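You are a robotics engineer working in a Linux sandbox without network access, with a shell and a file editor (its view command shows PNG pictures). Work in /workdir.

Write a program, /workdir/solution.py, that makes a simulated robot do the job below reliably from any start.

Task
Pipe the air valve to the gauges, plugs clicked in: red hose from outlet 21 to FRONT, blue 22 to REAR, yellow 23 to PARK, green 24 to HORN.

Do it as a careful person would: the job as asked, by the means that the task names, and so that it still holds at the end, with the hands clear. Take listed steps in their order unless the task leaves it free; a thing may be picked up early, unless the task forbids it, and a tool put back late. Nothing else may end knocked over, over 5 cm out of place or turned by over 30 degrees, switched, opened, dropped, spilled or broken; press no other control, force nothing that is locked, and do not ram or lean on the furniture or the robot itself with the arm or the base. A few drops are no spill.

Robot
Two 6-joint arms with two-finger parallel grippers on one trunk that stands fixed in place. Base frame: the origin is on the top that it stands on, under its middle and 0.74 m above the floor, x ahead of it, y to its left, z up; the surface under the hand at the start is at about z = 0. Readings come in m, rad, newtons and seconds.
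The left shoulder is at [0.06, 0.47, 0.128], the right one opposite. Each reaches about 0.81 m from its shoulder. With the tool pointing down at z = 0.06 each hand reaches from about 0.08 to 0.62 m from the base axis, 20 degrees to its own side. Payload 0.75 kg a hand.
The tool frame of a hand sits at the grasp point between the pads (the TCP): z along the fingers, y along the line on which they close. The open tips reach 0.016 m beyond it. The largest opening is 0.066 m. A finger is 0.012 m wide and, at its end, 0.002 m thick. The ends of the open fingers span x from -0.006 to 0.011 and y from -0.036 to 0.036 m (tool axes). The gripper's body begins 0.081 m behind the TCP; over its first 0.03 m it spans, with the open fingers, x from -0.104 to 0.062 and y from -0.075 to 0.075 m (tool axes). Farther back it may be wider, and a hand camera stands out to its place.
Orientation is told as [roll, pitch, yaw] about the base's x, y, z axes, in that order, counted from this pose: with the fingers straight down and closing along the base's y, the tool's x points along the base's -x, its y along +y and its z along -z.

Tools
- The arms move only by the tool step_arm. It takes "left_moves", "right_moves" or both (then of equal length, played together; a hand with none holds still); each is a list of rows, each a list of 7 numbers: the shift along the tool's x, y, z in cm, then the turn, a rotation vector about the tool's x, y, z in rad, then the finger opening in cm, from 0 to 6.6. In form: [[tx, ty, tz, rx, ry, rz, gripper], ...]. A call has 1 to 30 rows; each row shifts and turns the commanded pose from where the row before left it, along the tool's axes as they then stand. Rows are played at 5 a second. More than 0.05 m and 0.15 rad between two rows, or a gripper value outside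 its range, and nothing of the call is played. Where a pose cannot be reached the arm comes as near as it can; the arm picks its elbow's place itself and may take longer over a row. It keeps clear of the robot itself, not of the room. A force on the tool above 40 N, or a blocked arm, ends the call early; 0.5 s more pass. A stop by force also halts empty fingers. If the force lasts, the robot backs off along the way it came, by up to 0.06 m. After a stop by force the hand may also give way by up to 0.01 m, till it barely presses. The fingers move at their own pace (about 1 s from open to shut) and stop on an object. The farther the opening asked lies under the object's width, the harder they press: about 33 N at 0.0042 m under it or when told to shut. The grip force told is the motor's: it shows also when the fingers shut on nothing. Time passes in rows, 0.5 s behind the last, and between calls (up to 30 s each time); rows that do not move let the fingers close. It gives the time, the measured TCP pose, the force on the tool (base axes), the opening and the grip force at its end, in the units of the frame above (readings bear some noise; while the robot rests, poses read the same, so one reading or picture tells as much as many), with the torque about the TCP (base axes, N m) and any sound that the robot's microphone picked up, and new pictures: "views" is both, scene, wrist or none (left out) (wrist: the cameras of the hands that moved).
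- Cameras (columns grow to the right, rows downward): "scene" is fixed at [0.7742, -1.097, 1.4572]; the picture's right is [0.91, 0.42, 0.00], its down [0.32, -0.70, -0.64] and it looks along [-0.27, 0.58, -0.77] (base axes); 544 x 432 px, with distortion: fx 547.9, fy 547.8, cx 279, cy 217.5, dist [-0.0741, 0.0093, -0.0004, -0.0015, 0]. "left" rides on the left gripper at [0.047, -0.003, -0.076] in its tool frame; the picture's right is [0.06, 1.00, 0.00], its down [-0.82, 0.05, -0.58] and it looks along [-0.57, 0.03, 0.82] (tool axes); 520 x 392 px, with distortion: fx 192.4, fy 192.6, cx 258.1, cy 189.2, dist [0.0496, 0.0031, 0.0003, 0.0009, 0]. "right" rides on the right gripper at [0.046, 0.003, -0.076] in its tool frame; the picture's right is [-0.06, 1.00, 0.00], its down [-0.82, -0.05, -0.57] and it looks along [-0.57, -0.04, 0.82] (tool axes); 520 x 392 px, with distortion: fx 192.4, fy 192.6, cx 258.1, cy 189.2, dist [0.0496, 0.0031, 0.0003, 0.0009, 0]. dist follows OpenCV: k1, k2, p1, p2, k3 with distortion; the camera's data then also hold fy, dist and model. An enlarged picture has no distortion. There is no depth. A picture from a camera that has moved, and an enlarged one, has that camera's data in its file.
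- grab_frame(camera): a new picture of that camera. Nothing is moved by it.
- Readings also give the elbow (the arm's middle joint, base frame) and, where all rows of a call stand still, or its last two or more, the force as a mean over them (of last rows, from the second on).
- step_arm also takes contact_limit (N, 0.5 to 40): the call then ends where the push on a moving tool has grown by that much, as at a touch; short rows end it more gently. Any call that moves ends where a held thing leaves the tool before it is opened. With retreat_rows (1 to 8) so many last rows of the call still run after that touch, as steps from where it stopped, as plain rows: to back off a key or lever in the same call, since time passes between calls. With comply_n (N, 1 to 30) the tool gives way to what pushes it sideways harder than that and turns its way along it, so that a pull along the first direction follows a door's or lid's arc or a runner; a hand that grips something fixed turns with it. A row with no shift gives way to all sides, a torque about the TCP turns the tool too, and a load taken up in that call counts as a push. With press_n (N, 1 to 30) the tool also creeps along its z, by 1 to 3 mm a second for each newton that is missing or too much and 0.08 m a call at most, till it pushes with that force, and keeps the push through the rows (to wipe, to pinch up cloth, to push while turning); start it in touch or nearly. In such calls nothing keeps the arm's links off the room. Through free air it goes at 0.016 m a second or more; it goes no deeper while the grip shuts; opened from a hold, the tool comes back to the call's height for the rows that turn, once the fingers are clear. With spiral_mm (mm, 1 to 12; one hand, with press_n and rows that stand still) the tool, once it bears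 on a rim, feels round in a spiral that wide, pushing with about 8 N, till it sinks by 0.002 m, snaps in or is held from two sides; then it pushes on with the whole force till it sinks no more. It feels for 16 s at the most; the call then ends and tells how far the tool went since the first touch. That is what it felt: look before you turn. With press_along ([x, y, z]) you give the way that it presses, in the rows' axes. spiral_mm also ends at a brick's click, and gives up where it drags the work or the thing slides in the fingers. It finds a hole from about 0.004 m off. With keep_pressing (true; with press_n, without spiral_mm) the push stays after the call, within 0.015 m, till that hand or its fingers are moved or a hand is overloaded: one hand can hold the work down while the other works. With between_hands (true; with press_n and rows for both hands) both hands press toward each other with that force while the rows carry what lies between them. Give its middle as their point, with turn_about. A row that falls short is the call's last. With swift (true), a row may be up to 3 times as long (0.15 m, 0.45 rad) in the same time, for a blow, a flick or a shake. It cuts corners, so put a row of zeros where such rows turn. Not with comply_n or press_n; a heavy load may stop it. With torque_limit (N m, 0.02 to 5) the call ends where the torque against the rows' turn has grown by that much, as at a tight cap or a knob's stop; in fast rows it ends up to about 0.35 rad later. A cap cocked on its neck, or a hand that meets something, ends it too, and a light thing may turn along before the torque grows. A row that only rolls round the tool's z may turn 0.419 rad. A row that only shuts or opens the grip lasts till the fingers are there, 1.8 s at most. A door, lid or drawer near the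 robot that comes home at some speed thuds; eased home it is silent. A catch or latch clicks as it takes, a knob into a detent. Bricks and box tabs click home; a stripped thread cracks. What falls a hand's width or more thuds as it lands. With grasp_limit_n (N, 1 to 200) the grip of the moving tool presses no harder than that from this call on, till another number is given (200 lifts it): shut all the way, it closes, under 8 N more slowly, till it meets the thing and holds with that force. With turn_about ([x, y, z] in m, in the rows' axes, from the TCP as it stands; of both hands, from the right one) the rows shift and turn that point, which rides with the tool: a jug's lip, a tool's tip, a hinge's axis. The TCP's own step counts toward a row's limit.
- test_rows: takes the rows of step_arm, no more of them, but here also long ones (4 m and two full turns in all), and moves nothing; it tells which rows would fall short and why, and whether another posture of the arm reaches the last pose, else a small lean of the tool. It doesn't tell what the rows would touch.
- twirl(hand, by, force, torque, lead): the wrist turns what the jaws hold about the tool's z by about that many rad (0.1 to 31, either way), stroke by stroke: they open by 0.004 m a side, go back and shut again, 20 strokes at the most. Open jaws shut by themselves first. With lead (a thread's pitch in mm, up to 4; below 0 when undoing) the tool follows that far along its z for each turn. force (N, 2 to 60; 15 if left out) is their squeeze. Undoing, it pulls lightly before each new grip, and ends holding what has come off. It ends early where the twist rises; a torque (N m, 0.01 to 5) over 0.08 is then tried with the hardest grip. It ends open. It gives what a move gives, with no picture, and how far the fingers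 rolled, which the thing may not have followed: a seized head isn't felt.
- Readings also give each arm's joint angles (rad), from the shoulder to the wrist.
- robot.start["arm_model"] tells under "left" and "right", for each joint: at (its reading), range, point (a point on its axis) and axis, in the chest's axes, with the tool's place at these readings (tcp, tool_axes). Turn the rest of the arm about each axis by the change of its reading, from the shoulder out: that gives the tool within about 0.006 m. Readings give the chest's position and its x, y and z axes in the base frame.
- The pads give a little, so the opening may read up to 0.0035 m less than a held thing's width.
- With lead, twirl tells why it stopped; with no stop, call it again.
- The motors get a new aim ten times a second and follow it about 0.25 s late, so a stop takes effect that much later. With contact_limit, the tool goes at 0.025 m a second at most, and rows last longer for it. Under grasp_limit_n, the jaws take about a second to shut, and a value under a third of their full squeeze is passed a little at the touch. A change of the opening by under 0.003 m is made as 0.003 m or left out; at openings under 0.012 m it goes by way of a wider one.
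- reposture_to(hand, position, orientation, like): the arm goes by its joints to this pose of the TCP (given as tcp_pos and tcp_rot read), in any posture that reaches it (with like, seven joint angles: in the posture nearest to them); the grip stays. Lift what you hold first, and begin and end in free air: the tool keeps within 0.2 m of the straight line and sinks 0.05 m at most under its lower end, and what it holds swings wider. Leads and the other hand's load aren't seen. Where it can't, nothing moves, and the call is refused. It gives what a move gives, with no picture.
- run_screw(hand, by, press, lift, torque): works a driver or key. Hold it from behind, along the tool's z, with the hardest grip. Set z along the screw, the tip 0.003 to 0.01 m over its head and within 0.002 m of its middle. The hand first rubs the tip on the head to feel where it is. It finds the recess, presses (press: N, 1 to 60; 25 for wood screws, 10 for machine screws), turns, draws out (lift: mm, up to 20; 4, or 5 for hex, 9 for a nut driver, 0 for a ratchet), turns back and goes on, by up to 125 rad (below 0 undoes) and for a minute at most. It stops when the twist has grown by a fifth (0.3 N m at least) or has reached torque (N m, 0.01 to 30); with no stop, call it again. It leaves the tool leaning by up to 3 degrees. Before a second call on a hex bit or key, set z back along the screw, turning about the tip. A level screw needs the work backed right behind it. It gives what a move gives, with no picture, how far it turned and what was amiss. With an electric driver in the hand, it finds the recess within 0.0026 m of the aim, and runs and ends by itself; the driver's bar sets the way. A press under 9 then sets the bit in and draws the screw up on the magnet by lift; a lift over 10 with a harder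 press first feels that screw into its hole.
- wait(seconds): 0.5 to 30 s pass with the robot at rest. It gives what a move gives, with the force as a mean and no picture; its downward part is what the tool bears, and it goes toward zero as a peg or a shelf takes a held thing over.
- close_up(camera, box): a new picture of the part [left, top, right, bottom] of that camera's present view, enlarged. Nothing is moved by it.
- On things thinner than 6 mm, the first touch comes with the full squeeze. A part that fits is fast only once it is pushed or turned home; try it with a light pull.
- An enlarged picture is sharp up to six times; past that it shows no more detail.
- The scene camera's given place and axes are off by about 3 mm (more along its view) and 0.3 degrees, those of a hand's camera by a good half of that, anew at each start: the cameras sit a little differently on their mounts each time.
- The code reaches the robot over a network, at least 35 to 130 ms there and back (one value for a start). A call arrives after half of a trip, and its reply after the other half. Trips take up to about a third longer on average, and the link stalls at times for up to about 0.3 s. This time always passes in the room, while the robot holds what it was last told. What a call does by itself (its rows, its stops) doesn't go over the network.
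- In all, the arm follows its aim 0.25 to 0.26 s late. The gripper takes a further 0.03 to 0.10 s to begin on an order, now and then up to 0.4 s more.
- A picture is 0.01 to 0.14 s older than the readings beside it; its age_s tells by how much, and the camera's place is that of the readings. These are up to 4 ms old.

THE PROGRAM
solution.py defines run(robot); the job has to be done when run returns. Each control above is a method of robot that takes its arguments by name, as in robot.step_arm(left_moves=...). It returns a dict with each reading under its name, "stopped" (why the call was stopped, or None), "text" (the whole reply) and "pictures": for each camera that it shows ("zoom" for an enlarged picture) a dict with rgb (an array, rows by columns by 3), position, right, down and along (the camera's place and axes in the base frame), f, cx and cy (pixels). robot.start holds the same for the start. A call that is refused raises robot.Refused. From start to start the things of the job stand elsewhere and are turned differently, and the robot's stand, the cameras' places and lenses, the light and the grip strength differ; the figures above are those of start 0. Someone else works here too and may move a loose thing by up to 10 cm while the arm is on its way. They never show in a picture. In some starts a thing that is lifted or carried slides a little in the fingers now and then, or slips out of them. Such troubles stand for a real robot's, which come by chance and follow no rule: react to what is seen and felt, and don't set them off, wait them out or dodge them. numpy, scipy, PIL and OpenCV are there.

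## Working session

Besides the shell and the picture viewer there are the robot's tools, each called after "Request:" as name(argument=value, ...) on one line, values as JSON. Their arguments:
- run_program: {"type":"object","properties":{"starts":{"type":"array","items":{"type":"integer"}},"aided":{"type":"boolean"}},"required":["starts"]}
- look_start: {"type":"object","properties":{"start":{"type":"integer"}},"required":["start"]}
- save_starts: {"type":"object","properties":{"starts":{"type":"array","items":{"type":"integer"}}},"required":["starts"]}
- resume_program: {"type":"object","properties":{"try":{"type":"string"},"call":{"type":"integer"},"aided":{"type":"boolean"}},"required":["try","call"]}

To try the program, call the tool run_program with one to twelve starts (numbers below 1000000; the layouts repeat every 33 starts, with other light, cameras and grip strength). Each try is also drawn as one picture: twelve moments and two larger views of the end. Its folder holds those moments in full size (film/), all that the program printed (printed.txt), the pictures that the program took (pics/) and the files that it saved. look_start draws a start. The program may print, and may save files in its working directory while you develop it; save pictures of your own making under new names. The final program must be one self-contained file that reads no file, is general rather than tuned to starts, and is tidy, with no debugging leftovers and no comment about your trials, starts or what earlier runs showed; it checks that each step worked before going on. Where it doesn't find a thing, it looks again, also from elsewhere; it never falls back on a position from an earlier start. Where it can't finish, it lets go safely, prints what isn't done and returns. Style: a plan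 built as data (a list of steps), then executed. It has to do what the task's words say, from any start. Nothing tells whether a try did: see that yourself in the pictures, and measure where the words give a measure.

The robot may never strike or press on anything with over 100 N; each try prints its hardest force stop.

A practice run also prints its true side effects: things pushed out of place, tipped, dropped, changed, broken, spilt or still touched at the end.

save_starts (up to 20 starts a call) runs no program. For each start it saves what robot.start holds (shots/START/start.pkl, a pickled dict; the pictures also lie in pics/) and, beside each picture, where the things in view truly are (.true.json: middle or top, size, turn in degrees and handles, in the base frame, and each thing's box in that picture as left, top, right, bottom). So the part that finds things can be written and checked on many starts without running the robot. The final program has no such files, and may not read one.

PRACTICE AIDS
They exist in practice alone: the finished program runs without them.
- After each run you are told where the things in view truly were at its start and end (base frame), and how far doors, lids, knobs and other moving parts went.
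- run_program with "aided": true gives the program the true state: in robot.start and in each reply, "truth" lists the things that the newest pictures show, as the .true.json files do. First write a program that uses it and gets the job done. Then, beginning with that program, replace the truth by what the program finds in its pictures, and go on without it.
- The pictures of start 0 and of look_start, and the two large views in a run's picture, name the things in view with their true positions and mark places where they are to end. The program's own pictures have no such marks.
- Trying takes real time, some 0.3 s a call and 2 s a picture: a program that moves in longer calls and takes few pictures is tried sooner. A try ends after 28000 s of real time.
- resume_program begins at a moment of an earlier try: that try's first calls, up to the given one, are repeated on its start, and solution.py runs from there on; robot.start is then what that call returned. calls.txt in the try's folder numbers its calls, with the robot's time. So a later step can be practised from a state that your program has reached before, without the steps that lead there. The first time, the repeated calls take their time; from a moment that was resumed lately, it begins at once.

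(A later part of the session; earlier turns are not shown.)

```bash
cd /workdir && wc -l src/*.py && cat src/1_head.py src/2_vision.py
```

```text
  108 src/1_head.py
  273 src/2_vision.py
  132 src/3_arms.py
  634 src/4_job.py
 1147 total
"""Pipes the air valve to the gauges.

Each hose is taken by its two plugs, one in each hand, bent into an arch and clicked in, the valve end first.
The hand cameras find plugs and ports by fitting their edges; the plan is a list of steps, rebuilt after any mishap.
"""
from collections import Counter, namedtuple
from itertools import product

import cv2
import numpy as np
from scipy.spatial.transform import Rotation

MM, DEG = 0.001, np.pi / 180
UP = np.array([0.0, 0.0, 1.0])

HOSES = {"red": ("21", "FRONT"), "blue": ("22", "REAR"), "yellow": ("23", "PARK"), "green": ("24", "HORN")}

# The rig's frame lies level with the ports' mouths: x toward the hoses, y from the valve to the gauges.
# Each port has the hand that serves it and the side it comes from, clear of the plugs seated before.
Port = namedtuple("Port", "x y side heading")
PORTS = {
    "21": Port(0.034, -0.152, "right", -85 * DEG), "FRONT": Port(0.024, 0.073, "left", 70 * DEG),
    "22": Port(0.034, -0.092, "right", -155 * DEG), "REAR": Port(0.024, 0.183, "left", 80 * DEG),
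    "23": Port(-0.026, -0.152, "right", -75 * DEG), "PARK": Port(0.024, 0.018, "left", 24 * DEG),
    "24": Port(-0.026, -0.092, "right", -155 * DEG), "HORN": Port(0.024, 0.128, "left", 24 * DEG),
}
RIG_HEIGHT = 0.059  # of the ports' mouths
LYING_HEIGHT, STANDING_HEIGHT = 0.0195, 0.036  # of a plug's middle on the board
MANIFOLD = np.array([[0.0075, -0.0095], [0.0573, -0.0095], [0.0573, 0.210], [0.0075, 0.210]])
BLOCKS = [  # x from, x to, y from, y to, top: the plate, the valve, the manifold and the gauges
    (-0.070, 0.070, -0.225, 0.225, -0.041), (-0.046, 0.061, -0.200, -0.040, 0.0),
    (0.007, 0.058, -0.010, 0.210, 0.0), (-0.070, -0.012, -0.010, 0.210, 0.045)]

# The plug's frame: z along the nose, from the front of the collar; x through two corners of the hexagon.
PLUG_TIP, PLUG_MIDDLE, PLUG_TAIL = (np.array([0.0, 0.0, z * MM]) for z in (13.3, -17.0, -35.0))
PLUG_RADIUS, HOSE_SPAN = 8.4 * MM, 0.475  # the span lies between the plugs' middles, with a little slack
GRIP_LEAN = 38 * DEG


class Trouble(Exception):
    """A step did not work."""


# ---------------------------------------------------------------- geometry

inv = np.linalg.inv


def unit(v):
    return v / np.linalg.norm(v, axis=-1, keepdims=True)


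def turn(vector):
    return Rotation.from_rotvec(vector).as_matrix()


def turn_of(axes):
    return Rotation.from_matrix(axes).as_rotvec()


def about_y(angle):
    return turn([0, angle, 0])


def about_z(angle):
    return turn([0, 0, angle])


def spins(x=(0,), y=(0,), z=(0,)):
    """All rotation vectors made of these angles, given in degrees."""
    return np.array(list(product(x, y, z))) * DEG


def pose(position=(0, 0, 0), axes=np.eye(3)):
    T = np.eye(4)
    T[:3, :3], T[:3, 3] = axes, position
    return T


def carry(T, points):
    return np.asarray(points, float) @ T[:3, :3].T + T[:3, 3]


def placed(axes, point, at):
    """The pose with these axes whose `point` lies `at` the given place."""
    return pose(at - axes @ point, axes)


def apart(A, B):
    return np.linalg.norm(A[:3, 3] - B[:3, 3]), np.linalg.norm(turn_of(A[:3, :3].T @ B[:3, :3]))


def axes_along(axis, up=UP):
    """Axes with z along `axis` and y toward `up`."""
    x = unit(np.cross(up, axis) + 1e-9)
    return np.column_stack([x, np.cross(axis, x), axis])


def bearing(vector):
    return np.arctan2(vector[1], vector[0])


def mouth(name):
    return np.array([PORTS[name].x, PORTS[name].y, 0.0])


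def middle_of(side):
    return np.mean([mouth(name) for name, port in PORTS.items() if port.side == side], axis=0)


# ---------------------------------------------------------------- edge models: rows of a point and its direction

def line(a, b, step=1.0 * MM, trim=0.6 * MM):
    length = np.linalg.norm(b - a)
    along = np.linspace(trim, length - trim, max(2, int(length / step)))[:, None]
    return np.hstack([a + along * (b - a) / length, np.tile((b - a) / length, (len(along), 1))])


def circle(radius, z, angles):
    c, s, o = np.cos(angles), np.sin(angles), np.zeros(len(angles))
    return np.column_stack([radius * c, radius * s, o + z, -s, c, o])


def hexagon(radius, z, phase=0.0):
    return circle(radius, z, phase + np.arange(6) * np.pi / 3)[:, :3]


def facing(corners, eye):
    middle = (corners + np.roll(corners, -1, 0)) / 2
    return np.sum(unit(middle * [1, 1, 0]) * unit(eye - middle), axis=1)


def flanks(radius, z0, z1, eye):
    view, half = bearing(eye), np.arccos(min(1.0, radius / np.hypot(*eye[:2])))
    sides = circle(radius, 0, np.array([view - half, view + half]))[:, :3]
    return [line(side + z0 * UP, side + z1 * UP, trim=0.3 * MM) for side in sides]


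def plug_edges(eye):
    rims = [hexagon(r * MM, z * MM) for r, z in ((8.66, 0), (8.66, -6.3), (8.3, -7.1), (8.3, -26.3), (7.5, -27))]
    seen = facing(rims[0], eye) > 0.12
    edges = [circle(2.9 * MM, PLUG_TIP[2], bearing(eye) + np.linspace(-0.9, 0.9, 8))]
    for i in range(6):
        if seen[i] or seen[i - 1]:
            edges += [line(rims[k][i], rims[k + 1][i], 1.5 * MM) for k in (0, 2)]
        if seen[i]:
            edges += [line(rim[i], rim[(i + 1) % 6], 1.3 * MM) for rim in rims]
    for radius, z0, z1 in ((3.82, 2.5, 5.5), (3.82, 8.2, 11.5), (4.8, -34.0, -29.0)):
        edges += flanks(radius * MM, z0 * MM, z1 * MM, eye)
    return np.vstack(edges)


def port_edges(eye, empty=True):
    top, rim, foot = (hexagon(r * MM, z * MM, np.pi / 6) for r, z in ((10.65, 0), (11.45, -0.8), (11.45, -6)))
    side, rise = facing(rim, eye), unit(eye)[2]
    around = np.linspace(0, 2 * np.pi, 24, endpoint=False)
    edges = [circle(radius * MM, 0, around) for radius in (5.1, 4.2) if empty]
    for i in range(6):
        outline = foot if side[i] > 0 else rim if side[i] + 0.87 * rise > 0 else top
        if empty or side[i] > 0:
            edges.append(line(outline[i], outline[(i + 1) % 6], 1.5 * MM, 1.0 * MM))
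        if (side[i] > 0) != (side[i - 1] > 0) and rise < 0.8:
            edges.append(line(rim[i], foot[i]))
    return np.vstack(edges + [np.zeros((0, 6))])


def rig_edges(seated):
    top = np.c_[MANIFOLD, np.full(4, -6 * MM)]
    outline = [line(top[i - 1], top[i], 4 * MM, 3 * MM) for i in range(4)]
    return lambda eye: np.vstack(
        outline + [port_edges(eye - mouth(name), name not in seated) + [*mouth(name), 0, 0, 0] for name in PORTS])


# ---------------------------------------------------------------- pictures

ROLLS = (0, -15, 15, 30)


class View:
    """An enlarged, undistorted picture. Poses that go in and come out are in the base frame."""

    def __init__(self, picture, camera):
        self.rgb = cv2.GaussianBlur(picture["rgb"].astype(np.float32), (0, 0), 0.8)
        self.f, self.centre = picture["f"], np.array([picture["cx"], picture["cy"]])
        self.size = np.array(self.rgb.shape[1::-1])
        self.camera = camera
        r, g, b = cv2.split(self.rgb)
        grey = (r + g + b) / 3
        self.gain = 1 / (cv2.GaussianBlur(grey, (0, 0), 12) + 25)
        self.layers = cv2.merge([grey, r - g, (r + g) / 2 - b])

    def project(self, points):
        return points[..., :2] / np.maximum(points[..., 2:], 1e-3) * self.f + self.centre

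    def pixels(self, points):
        return self.project(carry(inv(self.camera), points))

    def inside(self, uv):
        return np.all((uv >= 2) & (uv < self.size - 3), axis=-1)

    @staticmethod
    def sample(image, uv):
        return cv2.remap(image, np.clip(uv, -9, 9999).astype(np.float32), None, cv2.INTER_LINEAR,
                         borderMode=cv2.BORDER_REPLICATE)

    def mask(self, colour):
        r, g, b = cv2.split(np.log(self.rgb + 12))
        red, blue = r - g, b - g
        masks = {"red": (red > 0.24) & (red + blue > 0.17), "green": (red < -0.25) & (blue < -0.05),
                 "blue": (blue > 0.1) & (blue - red > 0.36), "yellow": (blue + 1.5 * red < -0.4) & (red > -0.2)}
        return (masks[colour] & (self.rgb.max(2) > 30)).astype(np.uint8)

    def outline(self, model, T):
        """The model's edge points in view (camera frame), their pixels and the edges' normals in the picture."""
        T = inv(self.camera) @ T
        edges = model(inv(T)[:3, 3])
        points = carry(T, edges[:, :3])
        uv = self.project(points)
        along = self.project(points + 1e-4 * edges[:, 3:] @ T[:3, :3].T) - uv
        keep = self.inside(uv) & (points[:, 2] > 0.02)
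        return points[keep], uv[keep], unit(along[keep] + 1e-9) @ [[0, 1], [-1, 0]], len(edges)

    def edge_offsets(self, uv, normal, reach):
        """How far along each normal the nearest clear edge lies, and how clear it is."""
        steps = np.arange(-reach - 1.5, reach + 1.6, 0.5)
        across = uv[:, None] + steps[:, None] * normal[:, None]
        along = (normal @ [[0, 1], [-1, 0]])[:, None]
        profile = sum(self.sample(self.layers, across + k * along) for k in (-1.5, 0, 1.5)) / 3
        slope = np.linalg.norm(profile[:, 2:] - profile[:, :-2], axis=2) * self.sample(self.gain, uv[:, None])
        left, mid, right, steps = slope[:, :-2], slope[:, 1:-1], slope[:, 2:], steps[2:-2]
        merit = np.where((mid >= left) & (mid > right), np.sqrt(mid) * np.exp(-(steps / (reach + 1)) ** 2), 0)
        at = np.arange(len(uv)), merit.argmax(1)
        bend = np.maximum(2 * mid[at] - left[at] - right[at], 1e-6)
        offset = steps[at[1]] + 0.25 * np.clip((right[at] - left[at]) / bend, -1, 1)
        return offset, np.where(merit[at] > 0, np.clip(mid[at] / 0.04 - 0.25, 0, 1), 0)

    def refine(self, model, T, pivot, axes, slack):
        """Pulls the model onto the picture's edges, within about `slack` of these axes. Gives pose and match."""
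        to_camera = inv(self.camera)
        prior = np.r_[np.full(3, 1 / 0.02), np.full(3, 1 / slack)] ** 2
        for reach in (6, 5, 4, 3, 2, 2, 1.5, 1.5):
            points, uv, normal, _ = self.outline(model, T)
            if len(uv) < 20:
                return T, 0.0
            offset, strength = self.edge_offsets(uv, normal, reach)
            push = np.c_[normal, -np.sum(normal * points[:, :2], 1) / points[:, 2]] * self.f / points[:, 2:]
            lever = points - carry(to_camera @ T, pivot)
            J = np.hstack([push @ to_camera[:3, :3], np.cross(lever, push) @ to_camera[:3, :3]])
            drift, step = np.r_[0, 0, 0, turn_of(T[:3, :3] @ axes.T)], np.zeros(6)
            for scale in (reach, reach / 2, reach / 3):
                weight = strength / (1 + ((offset - J @ step) / scale) ** 2) ** 2 / 4
                step = np.linalg.solve(J.T @ (J * weight[:, None]) + np.diag(prior),
                                       J.T @ (weight * offset) - prior * drift)
            T = placed(turn(step[3:]) @ T[:3, :3], pivot, carry(T, pivot) + step[:3])
        return T, self.match(model, T)

    def match(self, model, T, in_view=False):
        """The share of the model's edges that the picture shows: of all, or of those in view."""
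        _, uv, normal, total = self.outline(model, T)
        if len(uv) < 20:
            return 0.0
        offset, strength = self.edge_offsets(uv, normal, 2)
        return float(np.sum(strength * np.exp(-(offset / 1.2) ** 2)) / (len(uv) if in_view else total))

    def edge_directions(self):
        gx, gy = (cv2.Sobel(self.layers, cv2.CV_32F, *d, scale=1 / 8) * self.gain[..., None] for d in ((1, 0), (0, 1)))
        xx, yy, xy = (gx * gx).sum(2), (gy * gy).sum(2), (gx * gy).sum(2)
        return cv2.GaussianBlur(cv2.merge([xx - yy, 2 * xy]) / (xx + yy + 0.03 ** 2)[..., None], (0, 0), 1.5)

    def locate(self, model, guess, pivot, reach, turns, depths, slack, colour=None):
        """The best fit within `reach` (m, across the view) of the guess, tried at several turns and distances.

        With a colour, the pivot has to lie on it.
        """
        eye, centre = self.camera[:3, 3], carry(guess, pivot)
        ray = carry(inv(self.camera), centre)
        span = int(np.clip(reach * self.f / max(ray[2], 0.02), 2, 200))
        field = cv2.copyMakeBorder(self.edge_directions(), *[span] * 4, cv2.BORDER_CONSTANT, value=0)
        allowed = 1 if colour is None else cv2.getRectSubPix(self.mask(colour), [2 * span + 1] * 2, self.project(ray))
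        starts = []
        for T in (placed(guess[:3, :3] @ turn(t), pivot, eye + d * (centre - eye)) for t in turns for d in depths):
            _, uv, normal, total = self.outline(model, T)
            if len(uv) < 20:
                continue
            xy = np.rint(uv).astype(int)
            low, high = xy.min(0), xy.max(0) + 1
            template = np.zeros((*(high - low)[::-1], 2), np.float32)
            np.add.at(template, tuple((xy - low).T[::-1]), np.c_[normal ** 2 @ [1, -1], 2 * normal.prod(1)])
            window = field[low[1]:high[1] + 2 * span, low[0]:high[0] + 2 * span]
            _, score, _, at = cv2.minMaxLoc(allowed * cv2.matchTemplate(window, template, cv2.TM_CCORR))
            shift = np.array([at[0] - span, at[1] - span, 0]) * ray[2] / self.f
            swing = turn(self.camera[:3, :3] @ np.cross(unit(ray), unit(ray + shift)))
            starts.append((score / total, placed(swing, eye, eye) @ T, T[:3, :3]))
        starts.sort(key=lambda start: -start[0])
        fits = [self.refine(model, T, pivot, axes, slack) for _, T, axes in starts[:6]]
        return max(fits, key=lambda fit: fit[1], default=(guess, 0.0))

    def manifold(self):
        """How well the blue top of the manifold shows, and the rough pose of the rig that follows from it."""
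        step, low = 2 * MM, np.array([-0.05, -0.6])
        x, y = np.meshgrid(*(start + step * np.arange(n) for start, n in zip(low, (350, 600))), indexing="ij")
        uv = self.pixels(np.dstack([x, y, np.full_like(x, RIG_HEIGHT - 0.012)]))
        blue = (self.sample(self.mask("blue"), uv) * self.inside(uv)).astype(np.float32)
        middle, grid = MANIFOLD.mean(0), np.moveaxis(np.mgrid[-75:76, -75:76], 0, 2) * step
        best = (0.0, None)
        for yaw in np.arange(-45, 46, 2) * DEG:
            beyond = np.max(np.abs(grid @ about_z(yaw)[:2, :2]) - (MANIFOLD[2] - middle), axis=2)
            template = np.where(beyond < 0, 1.0, np.where(beyond < 0.015, -0.5, 0.0)) / np.sum(beyond < 0)
            _, score, _, at = cv2.minMaxLoc(cv2.filter2D(blue, -1, template, borderType=cv2.BORDER_CONSTANT))
            if score > best[0]:
                best = score, placed(about_z(yaw), np.r_[middle, 0], np.r_[low + step * np.array(at[::-1]), RIG_HEIGHT])
        return best

    def lumps(self, colour, height):
        """Places where that colour is as thick as a plug's body at about this height, or somewhat above it."""
        mask = cv2.morphologyEx(self.mask(colour), cv2.MORPH_CLOSE, np.ones((3, 3), np.uint8))
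        thickness = cv2.distanceTransform(mask, cv2.DIST_L2, cv2.DIST_MASK_PRECISE)
        places = []
        for _ in range(40):
            _, radius, _, at = cv2.minMaxLoc(thickness)
            if radius < 2.5:
                break
            cv2.circle(thickness, at, int(2.5 * radius), 0, -1)
            ray = np.r_[(np.array(at) - self.centre) / self.f, 1]
            place = carry(self.camera, ray * self.f * PLUG_RADIUS / radius)
            eye = self.camera[:3, 3]
            share = (height - eye[2]) / (place[2] - eye[2])
            if 0.5 < share < 2.0:
                places.append(eye + (place - eye) * (share if share < 1.15 else 1))
        return places

    def is_plug(self, plug, match, colour):
        """Whether the fit is of a whole plug, seen from its side, with a body of that colour and a steel nose."""
        end_on = abs(unit(plug[:3, 3] - self.camera[:3, 3]) @ plug[:3, 2]) > 0.85
        body = {name: self.shows(plug, name, -24, -10) for name in HOSES}
        return (match > 0.45 and not end_on and self.inside(self.pixels(carry(plug, [PLUG_TIP / 2, PLUG_TAIL]))).all()
                and body.pop(colour) > 0.6 and max(body.values()) < 0.2 and self.shows(plug, colour, 3, 12) < 0.5)

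    def plug_near(self, place, colour):
        """The plug of that colour at about this place, however it is turned; None if there is none."""
        ray = unit(place - self.camera[:3, 3])
        seeds = [axes_along(ray) @ about_z(heading * DEG) @ about_y((90 + dip) * DEG) @ about_z((roll - 90) * DEG)
                 for heading, dip, roll in product(range(0, 360, 10), (0, -30, 30), (-20, 0, 20))]
        rough, _ = self.locate(plug_edges, pose(place - PLUG_MIDDLE), PLUG_MIDDLE, 0.010,
                               [turn_of(seed) for seed in seeds], (1, 0.88, 1.12), 0.3, colour)
        fits = [self.locate(plug_edges, rough @ placed(about_y(flip), PLUG_MIDDLE, PLUG_MIDDLE), PLUG_MIDDLE, 0.008,
                            spins((0, -12, 12), z=ROLLS), (0.92, 1, 1.08), 0.2, colour) for flip in (0, np.pi)]
        # The hose leaves the plug at its tail, never at its nose.
        fits = [(plug, match) for plug, match in fits if self.is_plug(plug, match, colour)
                and np.linalg.norm(carry(plug, PLUG_MIDDLE) - place) < 0.07
                and self.shows(plug, colour, -44, -37) >= self.shows(plug, colour, 10, 17)]
        return max(fits, key=lambda fit: fit[1])[0] if fits else None

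    def blank_out(self, plug):
        """Leaves the plug's own edges out of later fits."""
        for radius, ends in ((9.5 * MM, (0.5 * MM, -0.04)), (5 * MM, (0, PLUG_TIP[2]))):
            corners = np.vstack([circle(radius, z, np.arange(12) * np.pi / 6)[:, :3] for z in ends])
            cv2.fillConvexPoly(self.gain, cv2.convexHull(np.int32(self.pixels(carry(plug, corners)))), 0)

    def rig(self, seated, guess, pivot, reach):
        """The rig's pose as this view shows it."""
        model, errors = rig_edges(seated), (0, -3, 3, -6, 6)
        guess, _ = self.locate(model, guess, pivot, reach, spins(z=errors), np.linspace(0.84, 1.16, 9), 0.1)
        guess, _ = self.locate(model, guess, pivot, 0.008, spins(errors, errors, errors[:3]), (1,), 0.1)
        return self.locate(model, guess, pivot, 0.012, spins(), np.linspace(0.94, 1.06, 7), 0.005)[0]

    def port(self, guess, reach):
        """The pose of one open port, turned as guessed, and its match."""
        port, match = self.locate(port_edges, guess, np.zeros(3), reach, spins(), 1 + reach * np.linspace(-9, 9, 9), 0.005)
        in_reach = apart(port, guess)[0] < 2 * reach + 0.008 and self.inside(self.pixels(port[:3, 3]))
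        return port, match if in_reach else 0.0

    def shows(self, plug, colour, start, end):
        """The share of a stretch of the plug's axis, given in mm, that has this colour."""
        stretch = np.outer(np.linspace(start, end, 9) * MM, UP)
        return self.sample(self.mask(colour), self.pixels(carry(plug, stretch))[None]).mean()


def camera_pose(picture):
    axes = np.array([picture["right"], picture["down"], picture["along"]]).T
    return pose(picture["position"], Rotation.from_matrix(axes).as_matrix())
```

```bash
cd /workdir && cat src/3_arms.py
```

```text
# ---------------------------------------------------------------- arms

SIDES = {"right": -1, "left": 1}
OPEN, GRIP_OPENING = 6.6, 3.0
UPPER_ARM, FOREARM, HAND = np.array([0.0595, 0.0, 0.3]), 0.3, 0.1997
JOINT_RANGE = np.array([[-3.0, -1.77, 0.45, -3.0, 0.1, -3.0], [3.0, 1.18, 3.0, 3.0, 2.17, 3.0]])
JOINT_STIFFNESS = np.array([55.0, 230.0, 220.0, 50.0, 100.0, 20.0])


def tool_axes(heading, lean):
    """Fingers down with the camera toward `heading`, then swung toward the camera's side by `lean`."""
    return about_z(heading) @ np.diag([1.0, -1.0, -1.0]) @ about_y(lean)


def shoulder(side):
    return np.array([0.06, 0.47 * SIDES[side], 0.128])


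def forward(side, q):
    upper = about_z(q[0]) @ about_y(q[1])
    fore = upper @ about_y(q[2])
    axes = fore @ about_z(q[3]) @ about_y(q[4]) @ about_z(q[5])
    return pose(shoulder(side) + upper @ UPPER_ARM + FOREARM * fore[:, 2] + HAND * axes[:, 2], axes)


def inverse(side, T):
    """Joint angles for a tool pose; one too far away gives a straight elbow, which is outside JOINT_RANGE."""
    upper, skew = np.linalg.norm(UPPER_ARM), np.arctan2(UPPER_ARM[0], UPPER_ARM[2])
    wrist = carry(T, [0, 0, -HAND]) - shoulder(side)
    bend = np.arccos(np.clip((wrist @ wrist - upper ** 2 - FOREARM ** 2) / (2 * upper * FOREARM), -1, 1))
    swing = np.arctan2(wrist[1], wrist[0])
    lift = np.arctan2(np.hypot(*wrist[:2]), wrist[2]) - np.arctan2(FOREARM * np.sin(bend), upper + FOREARM * np.cos(bend))
    M = (about_z(swing) @ about_y(lift + bend)).T @ T[:3, :3]
    return np.array([swing, lift - skew, bend + skew, np.arctan2(M[1, 2], M[0, 2]),
                     np.arccos(np.clip(M[2, 2], -1, 1)), np.arctan2(M[2, 1], -M[2, 0])])


def reaches(side, *poses):
    joints = np.array([inverse(side, T) for T in poses])
    return bool(np.all((joints > JOINT_RANGE[0]) & (joints < JOINT_RANGE[1])))


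def loaded(side, T, point, force):
    """The pose to command so that the soft joints leave the tool at T while its `point` pushes with `force`."""
    q = inverse(side, T)
    lever = np.array([carry(forward(side, q + d), point) - carry(T, point) for d in 1e-5 * np.eye(6)]) / 1e-5
    return forward(side, q + lever @ force / JOINT_STIFFNESS)


def leg(side, A, B, count):
    """Poses after A up to B: the fingertips go straight, the wrist turns as its joints would."""
    a, b = inverse(side, A), inverse(side, B)
    return [pose(A[:3, 3] + share * (B[:3, 3] - A[:3, 3]), forward(side, a + share * (b - a))[:3, :3])
            for share in np.arange(1, count + 1) / count]


def rows_needed(side, A, B, step):
    poses = [A] + leg(side, A, B, 10)
    distance, angle = 10 * np.max([apart(*pair) for pair in zip(poses, poses[1:])], axis=0)
    joint = np.abs(inverse(side, A) - inverse(side, B)).max()
    return int(np.ceil(max(distance / step, angle / 0.12, joint / 0.16, 1)))


def swirl(T, radius):
    """A level spiral that closes in on T. It shakes the joints out of their friction."""
    count = 3 + round(radius / (0.55 * MM))
    return [pose(about_z(i * np.pi / 3.5) @ [radius * (1 - i / (count - 1)), 0, 0]) @ T for i in range(count)]


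class Arm:
    """`at` is the measured tool pose and `aim` the commanded one; `skew` is how the hand is truly turned against `at`.

    `held` is the plug's pose in the tool's frame and `route` the waypoints from where that plug was taken.
    `target` names the port that it is for, `port` is that port's pose and `heading` the side that the hand comes from.
    """

    def __init__(self, robot, side):
        self.robot, self.side = robot, side
        self.read(robot.start)
        self.aim, self.opening = self.at, OPEN
        self.lens = robot.start["pictures"][side]
        self.mount = inv(self.at) @ camera_pose(self.lens)
        self.target = self.heading = None
        self.forget_plug()

    def forget_plug(self):
        self.held, self.route, self.port, self.snapped, self.skew = None, [], None, False, np.eye(4)

    def read(self, reply):
        axes = Rotation.from_euler("xyz", reply[f"{self.side}_tcp_rot"]).as_matrix() @ np.diag([-1, 1, -1])
        self.at = pose(reply[f"{self.side}_tcp_pos"], axes)
        self.width, self.force = reply[f"{self.side}_width"], np.array(reply[f"{self.side}_wrist_force"])

    def rows(self, poses):
        steps = [inv(A) @ B for A, B in zip([self.aim] + poses, poses)]
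        self.aim = poses[-1]
        return [[float(v) for v in (*100 * step[:3, 3], *turn_of(step[:3, :3]), self.opening)] for step in steps]

    def look(self, point=None, span=None):
        """A picture `span` metres wide around the point, or the whole view."""
        size = np.array(self.lens["rgb"].shape[1::-1])
        corner, zoom = np.zeros(2), 1.0
        if point is not None:
            ray = carry(inv(self.at @ self.skew @ self.mount), point)
            ray[2] = max(ray[2], 0.02)
            zoom = np.clip(size[0] * ray[2] / (span * self.lens["f"]), 1, 5.5)
            centre = ray[:2] / ray[2] * self.lens["f"] + [self.lens["cx"], self.lens["cy"]]
            corner = np.clip(centre - size / zoom / 2, 0, size - size / zoom)
        box = [int(v) for v in (*corner, *(corner + size / zoom))]
        picture = self.robot.close_up(camera=self.side, box=box)["pictures"]["zoom"]
        self.at = camera_pose(picture) @ inv(self.mount)
        return View(picture, self.at @ self.skew @ self.mount)

    def true_up(self, axes):
        """Takes the port to have these axes; what the camera made of them is the hand's own error."""
        error = pose(axes=self.at[:3, :3].T @ axes @ self.port[:3, :3].T @ self.at[:3, :3])
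        self.skew, self.held, self.port = error @ self.skew, error @ self.held, self.at @ error @ inv(self.at) @ self.port

    def tip(self):
        """Where the plug's tip is in the port's frame."""
        return carry(inv(self.port) @ self.at @ self.held, PLUG_TIP)

    def lifted(self, height):
        """The tool's pose raised by this much, or as far as the arm reaches."""
        poses = (pose(share * height * UP) @ self.at for share in np.linspace(1, 0, 7))
        return next((T for T in poses if reaches(self.side, T)), self.at)

    def gazing(self, point, axes, distance):
        """The tool pose with these axes from which the camera sees the point just ahead of the fingers."""
        return placed(axes, carry(self.mount, distance * unit(np.array([0, -0.52, 1]))), point)
```

```bash
cd /workdir && sed -n 1,330p src/4_job.py
```

```text
# ---------------------------------------------------------------- grasps

HULL = np.array([(x, y, z) for z, half_x, half_y in ((0.014, 0.006, 0.018), (-0.010, 0.012, 0.028), (-0.040, 0.018, 0.040),
                                                    (-0.081, 0.034, 0.075), (-0.110, 0.030, 0.060))
                 for x in np.linspace(-half_x, half_x, 5) for y in np.linspace(-half_y, half_y, 7)]
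                + [(x, y, -0.085) for x in (0.062, -0.070, -0.104) for y in (-0.022, 0.022)])


def grip_on_plug(lean):
    """The tool's pose in the frame of a plug whose y points to the side the hand comes from."""
    axes = np.array([[0, 1, 0], [0, 0, 1], [1, 0, 0]]) @ tool_axes(0, lean)
    return pose(PLUG_MIDDLE + [0, 0.008, -0.015 * np.sin(lean)], axes)


def raised(grasp, lean, height):
    return grasp @ pose(about_y(-lean) @ [0, 0, -height])


def clear(tool, seated):
    """Whether the gripper, posed in the rig's frame, keeps off the table, the rig and the seated plugs."""
    x, y, z = carry(tool, HULL).T
    plugs = [(p.x - 0.009, p.x + 0.009, p.y - 0.009, p.y + 0.009, 0.036) for p in map(PORTS.get, seated)]
    margin = 0.005
    return z.min() > -RIG_HEIGHT - 0.004 and not any(
        np.any((x > x0 - margin) & (x < x1 + margin) & (y > y0 - margin) & (y < y1 + margin) & (z < top + 0.003))
        for x0, x1, y0, y1, top in BLOCKS + plugs)


def lying(x, y, nose):
    """In the rig's frame: a plug on the board with its middle at this place and its nose in this direction."""
    return placed(axes_along(unit(np.array([*nose[:2], 0.0]))), PLUG_MIDDLE, np.array([x, y, LYING_HEIGHT - RIG_HEIGHT]))


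def lies_flat(plug):
    return abs(plug[2, 2]) < 0.33 and carry(plug, PLUG_MIDDLE)[2] < LYING_HEIGHT + 0.02


def find_grasp(arm, plug, lean, rig, seated, most):
    """The tool pose on the plug, rolled round it as little as arm and rig allow, by `most` degrees; else None."""
    upright = abs(plug[2, 2]) > 0.6
    plug = pose(plug[:3, 3], axes_along(plug[:3, 2], SIDES[arm.side] * rig[:3, 1] if upright else UP))
    local = inv(rig) @ plug
    if lies_flat(plug):  # its seeming slope and height are the hand's own error
        local = lying(*carry(local, PLUG_MIDDLE)[:2], local[:3, 2])
    for roll in sorted(np.arange(-most, most + 1, 10), key=abs):
        way = [raised(pose(axes=about_z(roll * DEG)) @ grip_on_plug(lean), lean, height) for height in (0, 0.03, 0.06)]
        if all(reaches(arm.side, plug @ T) and clear(local @ T, seated) for T in way):
            return plug @ way[0]
    return None


def nose_down(arm, rig, tip, heading):
    """The tool pose that holds its plug upright with the tip at this place of the rig's frame."""
    axes = tool_axes(heading, GRIP_LEAN - np.pi / 2) @ arm.skew[:3, :3].T
    swing = np.cross(axes @ arm.held[:3, 2], -UP)
    axes = turn(unit(swing + 1e-12) * np.arcsin(np.linalg.norm(swing))) @ axes
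    return rig @ placed(axes, carry(arm.held, PLUG_TIP), np.asarray(tip, float))


def stand_off(name, heading, height=0.05, back=0.06):
    return mouth(name) + about_z(heading) @ [back, 0, height]


def heading_at(arm, rig, name):
    """The port's heading, turned toward the arm's own side as far as its reach demands."""
    for heading in PORTS[name].heading + SIDES[arm.side] * np.arange(0, 31, 3) * DEG:
        if reaches(arm.side, *(nose_down(arm, rig, tip, heading) for tip in (mouth(name), stand_off(name, heading)))):
            return heading
    raise Trouble(f"port {name} is out of reach as the plug is held")


def bend(arm, rig, down):
    """Waypoints from the tool pose `down` on a lying plug to an upright plug in front of the rig."""
    outward = SIDES[arm.side]
    start = pose(0.03 * UP - 0.005 * outward * rig[:3, 1]) @ down
    upright = nose_down(arm, rig, (0.13, 0.13 * outward, 0.07), outward * np.pi / 2)
    tail = carry(arm.held, PLUG_TAIL)
    shift = carry(upright, tail) - carry(start, tail)
    return [down, start] + [placed(T[:3, :3], tail, carry(start, tail) + shift * [s ** 1.6, s ** 1.6, s])
                            for T, s in zip(leg(arm.side, start, upright, 9), np.arange(1, 10) / 9)]


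def hoisted(arm, rig, x):
    """Waypoints for the hand from which a hose hangs.

    They draw it off the end of the rig, bring it forward to this x of the rig's frame, and inward as far as it goes.
    """
    outward, heights = SIDES[arm.side], np.arange(0.60, 0.43, -0.01)
    axes, ahead = tool_axes(outward * 110 * DEG, -55 * DEG), carry(rig, [x, -rig[1, 3], 0])[0]
    choices = [[pose((rig[0, 3] + 0.02, 0.37 * outward, z), axes) for z in heights],
               [pose((ahead, 0.35 * outward, z), axes) for z in heights],
               [pose((ahead, y * outward, 0.435), axes) for y in np.arange(-0.02, 0.3, 0.01)]]
    return [next((T for T in poses if reaches(arm.side, T)), poses[-1]) for poses in choices]


# ---------------------------------------------------------------- the job

BODY_PUSHES = ((14, 4), (17, 3), (20, 2.5), (23, 2), (26, 1.5))  # newtons, and degrees of rocking
SHOULDER_PUSHES = ((18, 3), (22, 3), (26, 3), (30, 3), (34, 3))
LOOKOUTS = [  # x and outward y in the rig's frame, and the camera's distance
    (0.167, 0.255, 0.30), (0.17, 0.37, 0.30), (0.17, 0.03, 0.30), (0.0, 0.32, 0.40), (0.0, 0.10, 0.44)]
CATCH_X = 0.165  # where in the rig's frame a loose end is caught
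TRAIL = 0.20  # how far the loose end of a hoisted hose trails behind the hand
SIDEWAYS = 0.46  # the hands look no farther out than this
IN_FRONT = 11  # the last waypoint of a route that is in front of the rig


class Job:
    """`plugs` holds the pose of each loose plug that was last found, under the name of its port."""

    def __init__(self, robot):
        self.robot = robot
        self.arms = {side: Arm(robot, side) for side in SIDES}
        self.rig, self.lane, self.surveyed = None, None, False
        self.plugs, self.fumbles, self.seated, self.clicked = {}, Counter(), set(), set()

    def arm_of(self, name):
        return self.arms[PORTS[name].side]

    def holding(self):
        return [arm for arm in self.arms.values() if arm.held is not None]

    # ---- moving

    def play(self, paths):
        """Plays equally long lists of tool poses, one for each arm that moves."""
        for first in range(0, len(next(iter(paths.values()))), 30):
            reply = self.robot.step_arm(**{f"{arm.side}_moves": arm.rows(path[first:first + 30])
                                           for arm, path in paths.items()})
            for arm in self.arms.values():
                arm.read(reply)
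                arm.snapped |= arm in paths and "snap" in reply["text"]
                if arm in paths and (reply["stopped"] or f"{arm.side} hand out of reach" in reply["text"]):
                    arm.aim = arm.at
            for arm in self.arms.values():
                if arm.held is not None and arm.width < 0.007:
                    arm.held = None
                    raise Trouble(f"the plug slipped out of the {arm.side} hand")
            if reply["stopped"]:
                raise Trouble(f"a move was stopped: {reply['stopped']}")

    def move(self, routes, step=0.03):
        """Takes each arm through its waypoints, in step with the other."""
        paths = {arm: [arm.aim] for arm in routes}
        for goals in zip(*routes.values()):
            count = max(rows_needed(arm.side, paths[arm][-1], goal, step) for arm, goal in zip(routes, goals))
            for arm, goal in zip(routes, goals):
                paths[arm] += leg(arm.side, paths[arm][-1], goal, count)
        self.play({arm: path[1:] for arm, path in paths.items()})

    def settle(self, arm, goal, tolerance):
        """Brings the tool closer to the goal than the joints' friction lets a plain move."""
        for _ in range(4):
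            self.play({arm: leg(arm.side, arm.aim, goal, rows_needed(arm.side, arm.aim, goal, 0.01)) + swirl(goal, 0.006)})
            arm.aim = arm.at
            distance, angle = apart(arm.at, goal)
            if distance < tolerance and angle < 1 * DEG:
                break

    def set_fingers(self, arm, opening):
        arm.opening = opening
        self.play({arm: [arm.aim] * 3})

    def lookout(self, arm, x, y, distance, slant=12, height=LYING_HEIGHT):
        """A place on the board, and a tool pose that looks down on it; slantwise if it is far, but not over the rig."""
        place = carry(self.rig, [x, y * SIDES[arm.side], height - RIG_HEIGHT])
        place[1] = np.clip(place[1], -SIDEWAYS, SIDEWAYS)
        poses = [arm.gazing(place, self.rig[:3, :3] @ tool_axes(SIDES[arm.side] * np.pi / 2, -lean * DEG), distance)
                 for lean in range(slant, 53 if x > 0.1 else 21, 8)]
        return place, next((T for T in poses if reaches(arm.side, T)), poses[-1])

    def home(self, arm):
        return self.lookout(arm, *LOOKOUTS[0])[1]

    def go_home(self):
        """Takes the empty hands out of the way."""
        empty = [arm for arm in self.arms.values() if arm.held is None]
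        if empty and self.rig is not None:
            self.move({arm: [self.home(arm)] for arm in empty})

    # ---- looking

    def survey(self):
        """Finds the rig from high above; then each hand takes a closer look at its own ports."""
        for x, y, heading in ((0.27, 0.12, 180), (0.27, 0.22, 150), (0.35, 0.12, 180), (0.20, 0.18, 130)):
            self.move({arm: [pose((x, y * SIDES[arm.side], 0.33), tool_axes(heading * DEG * SIDES[arm.side], 5 * DEG))]
                       for arm in self.arms.values()})
            match, rough = max((arm.look().manifold() for arm in self.arms.values()), key=lambda found: found[0])
            if match > 0.3 and self.survey_closely(rough):
                return
        raise Trouble("the rig is not found")

    def overlook(self, rough):
        """Each hand looks down on its own ports, from above any hoses. Gives its view and the rig's pose in it."""
        heading, lean, distance = (120, -15, 0.39) if self.seated else (180, 5, 0.22)
        self.move({arm: [arm.gazing(carry(rough, middle_of(side)), tool_axes(SIDES[side] * heading * DEG, lean * DEG), distance)]
                   for side, arm in self.arms.items()})
        views = {side: arm.look(carry(rough, middle_of(side)), 0.34) for side, arm in self.arms.items()}
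        return {side: (view, view.rig(self.seated, rough, middle_of(side), 0.06)) for side, view in views.items()}

    def survey_closely(self, rough):
        seen = {}
        for side, (view, rig) in self.overlook(rough).items():
            matches = [view.match(port_edges, rig @ pose(mouth(name)))
                       for name, port in PORTS.items() if port.side == side and name not in self.seated]
            if matches and np.median(matches) < (0.4 if self.seated else 0.52):
                return False
            # The rig stands level: what tilt it seems to have is the hand's own.
            hand = self.arms[side].at[:3, 3]
            seen[side] = hand + turn(np.cross(rig[:3, 2], UP)) @ (carry(rig, middle_of(side)) - hand)
        axes = about_z(bearing(seen["left"] - seen["right"]) - bearing(middle_of("left") - middle_of("right")))
        rig = placed(axes, sum(map(middle_of, SIDES)) / 2, np.r_[sum(seen.values())[:2] / 2, RIG_HEIGHT])
        self.surveyed = apart(rig, rough)[1] < 10 * DEG and np.hypot(*(carry(rig, middle_of("left")) - seen["left"])[:2]) < 0.018
        if self.surveyed:
            self.rig = rig
        return self.surveyed

    def inspect(self):
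        """Looks over the finished work: a port that shows its open mouth has lost its plug."""
        looks = self.overlook(self.rig)
        self.go_home()
        for colour, names in HOSES.items():
            for name in names:
                view, rig = looks[PORTS[name].side]
                port = rig @ pose(mouth(name))
                if view.match(port_edges, port) > 0.6 and view.shows(port, colour, 5, 35) < 0.2:
                    self.seated.discard(name)
                    self.clicked.discard(name)
        if len(self.seated) < len(PORTS):
            raise Trouble("a plug has come out")

    def spot(self, arm, colour, lookout, known):
        """Looks from there for the nearest loose plug of that colour, apart from those known. None if there is none."""
        near, T = self.lookout(arm, *lookout)
        self.move({other: [T if other is arm else self.home(other)] for other in self.arms.values() if other.held is None})
        taken = [carry(self.rig, mouth(name)) for name in PORTS if colour == "yellow" or name in self.seated]
        taken += [carry(plug, PLUG_MIDDLE) for plug in known]
        places = [place for place in arm.look(near, 0.42).lumps(colour, near[2])
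                  if np.linalg.norm(place - near) < 0.3 and all(np.linalg.norm((place - other)[:2]) > 0.025 for other in taken)]
        places.sort(key=lambda place: np.linalg.norm(place - near))
        plugs = (arm.look(place, 0.11).plug_near(place, colour) for place in places[:5])
        return next((plug for plug in plugs if plug is not None and all(apart(plug, other)[0] > 0.06 for other in known)), None)

    def find(self, colour, names):
        """Finds a plug of the hose for each of these ports, or at least one: in front of the rig, then all around it."""
        found = []
        for lookout, arm in product(LOOKOUTS, self.arms.values()):
            plug = self.spot(arm, colour, lookout, found) if len(found) < len(names) else None
            found += [] if plug is None else [plug]
        self.go_home()
        if not found:
            raise Trouble(f"no {colour} plug is found")
        found.sort(key=lambda plug: plug[1, 3])
        self.plugs = dict(zip(names if found[0][1, 3] < 0 else names[-len(found):], found))
        if self.lane is None:  # the first hose leaves its place free for the others
            self.lane = np.clip(np.mean([(inv(self.rig) @ plug)[0, 3] for plug in found]), 0.13, 0.17)

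    def sight_held(self, arm):
        """Measures how the plug sits between the fingers."""
        plug = arm.at @ arm.held
        for span, reach, turns, depths in ((0.12, 0.015, spins((0, -10, 10, -20, 20), z=ROLLS), (1, 0.95, 1.05)),
                                           (0.075, 0.002, spins((0, -4, 4), z=(0, -5, 5)), (1, 0.98, 1.02))):
            view = arm.look(carry(plug, PLUG_MIDDLE + 0.005 * UP), span)
            plug, match = view.locate(plug_edges, plug, PLUG_MIDDLE, reach, turns, depths, 0.2)
        if match < 0.35:
            raise Trouble(f"the plug is not seen in the {arm.side} hand")
        arm.held = inv(arm.at) @ pose(plug[:3, 3], axes_along(plug[:3, 2], -arm.at[:3, 2]))

    def sight_rig(self, arm, name):
        """Picks out the port among the others. Tells whether the rig was seen."""
        view = arm.look(arm.port[:3, 3], 0.26)
        view.blank_out(arm.at @ arm.held)
        rig = view.rig(self.seated, arm.port @ pose(-mouth(name)), mouth(name), 0.035)
        port, match = view.port(rig @ pose(mouth(name)), 0.004)
        if max(match, view.match(rig_edges(self.seated), rig, in_view=True)) < 0.48 or apart(rig, self.rig)[1] > 12 * DEG:
            return False
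        arm.port = port if match > 0.6 else rig @ pose(mouth(name))
        arm.true_up(self.rig[:3, :3])
        return True

    def sight_port(self, arm, reach):
        """Measures the port from close by. Tells whether it was seen."""
        view = arm.look(arm.port[:3, 3], 0.11 + 3 * reach)
        view.blank_out(arm.at @ arm.held)
        port, match = view.port(arm.port, reach)
        if match > 0.45:
            arm.port = port
        return match > 0.45

    # ---- taking and bringing

    def grasp_on(self, arm, plug, lean):
        grasp = find_grasp(arm, plug, lean, self.rig, self.seated, 20 if lean == GRIP_LEAN else 40)
        if grasp is None:
            raise Trouble(f"the {arm.side} hand cannot grip the plug where it lies")
        return grasp

    def take(self, colour, name, lean=GRIP_LEAN):
        """Grips the plug with the fingertips down on the board, so that it sits deep between them."""
        arm, plug = self.arm_of(name), self.plugs[name]
        self.fumbles[name] += 1
        for height, reach in ((0.06, 0.035), (0.025, 0.015)):
            self.move({arm: [raised(self.grasp_on(arm, plug, lean), lean, height)]})
            arm.opening = GRIP_OPENING
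            view = arm.look(carry(plug, PLUG_MIDDLE), 0.10 + height)
            plug, match = view.locate(plug_edges, plug, PLUG_MIDDLE, reach, spins(y=(0, -6, 6), z=ROLLS),
                                      (1, 0.9, 1.1), 0.15, colour)
            if not view.is_plug(plug, match, colour):
                raise Trouble(f"the {colour} plug is no longer where it was")
        grasp = self.grasp_on(arm, plug, lean)
        self.settle(arm, raised(grasp, lean, 0.022), 0.002)
        if lies_flat(plug):
            self.move({arm: [raised(grasp, lean, -0.011)]}, step=0.003)
        else:
            self.settle(arm, raised(grasp, lean, -0.004), 0.002)
        self.set_fingers(arm, 0)
        if not 0.0115 < arm.width < 0.0185:
            raise Trouble(f"the {arm.side} hand missed the {colour} plug")
        arm.held, arm.route, arm.target = inv(grip_on_plug(lean)), [arm.at], name
        self.sight_held(arm)
        error = inv(arm.held)[:3, 3] - grip_on_plug(lean)[:3, 3]
        if lean == GRIP_LEAN and (error[1] > 0.0035 or abs(error[2]) > 0.008):
            raise Trouble(f"the {arm.side} hand has a poor grip on the {colour} plug")
        self.fumbles[name] = 0

    def can_grip(self, arm, plug, lean, most, spare):
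        shifts = spare * np.array([[1, -SIDES[arm.side], 0], [-1, 0, 0]])
        return all(find_grasp(arm, pose(shift) @ plug, lean, self.rig, self.seated, most) is not None for shift in shifts)
```

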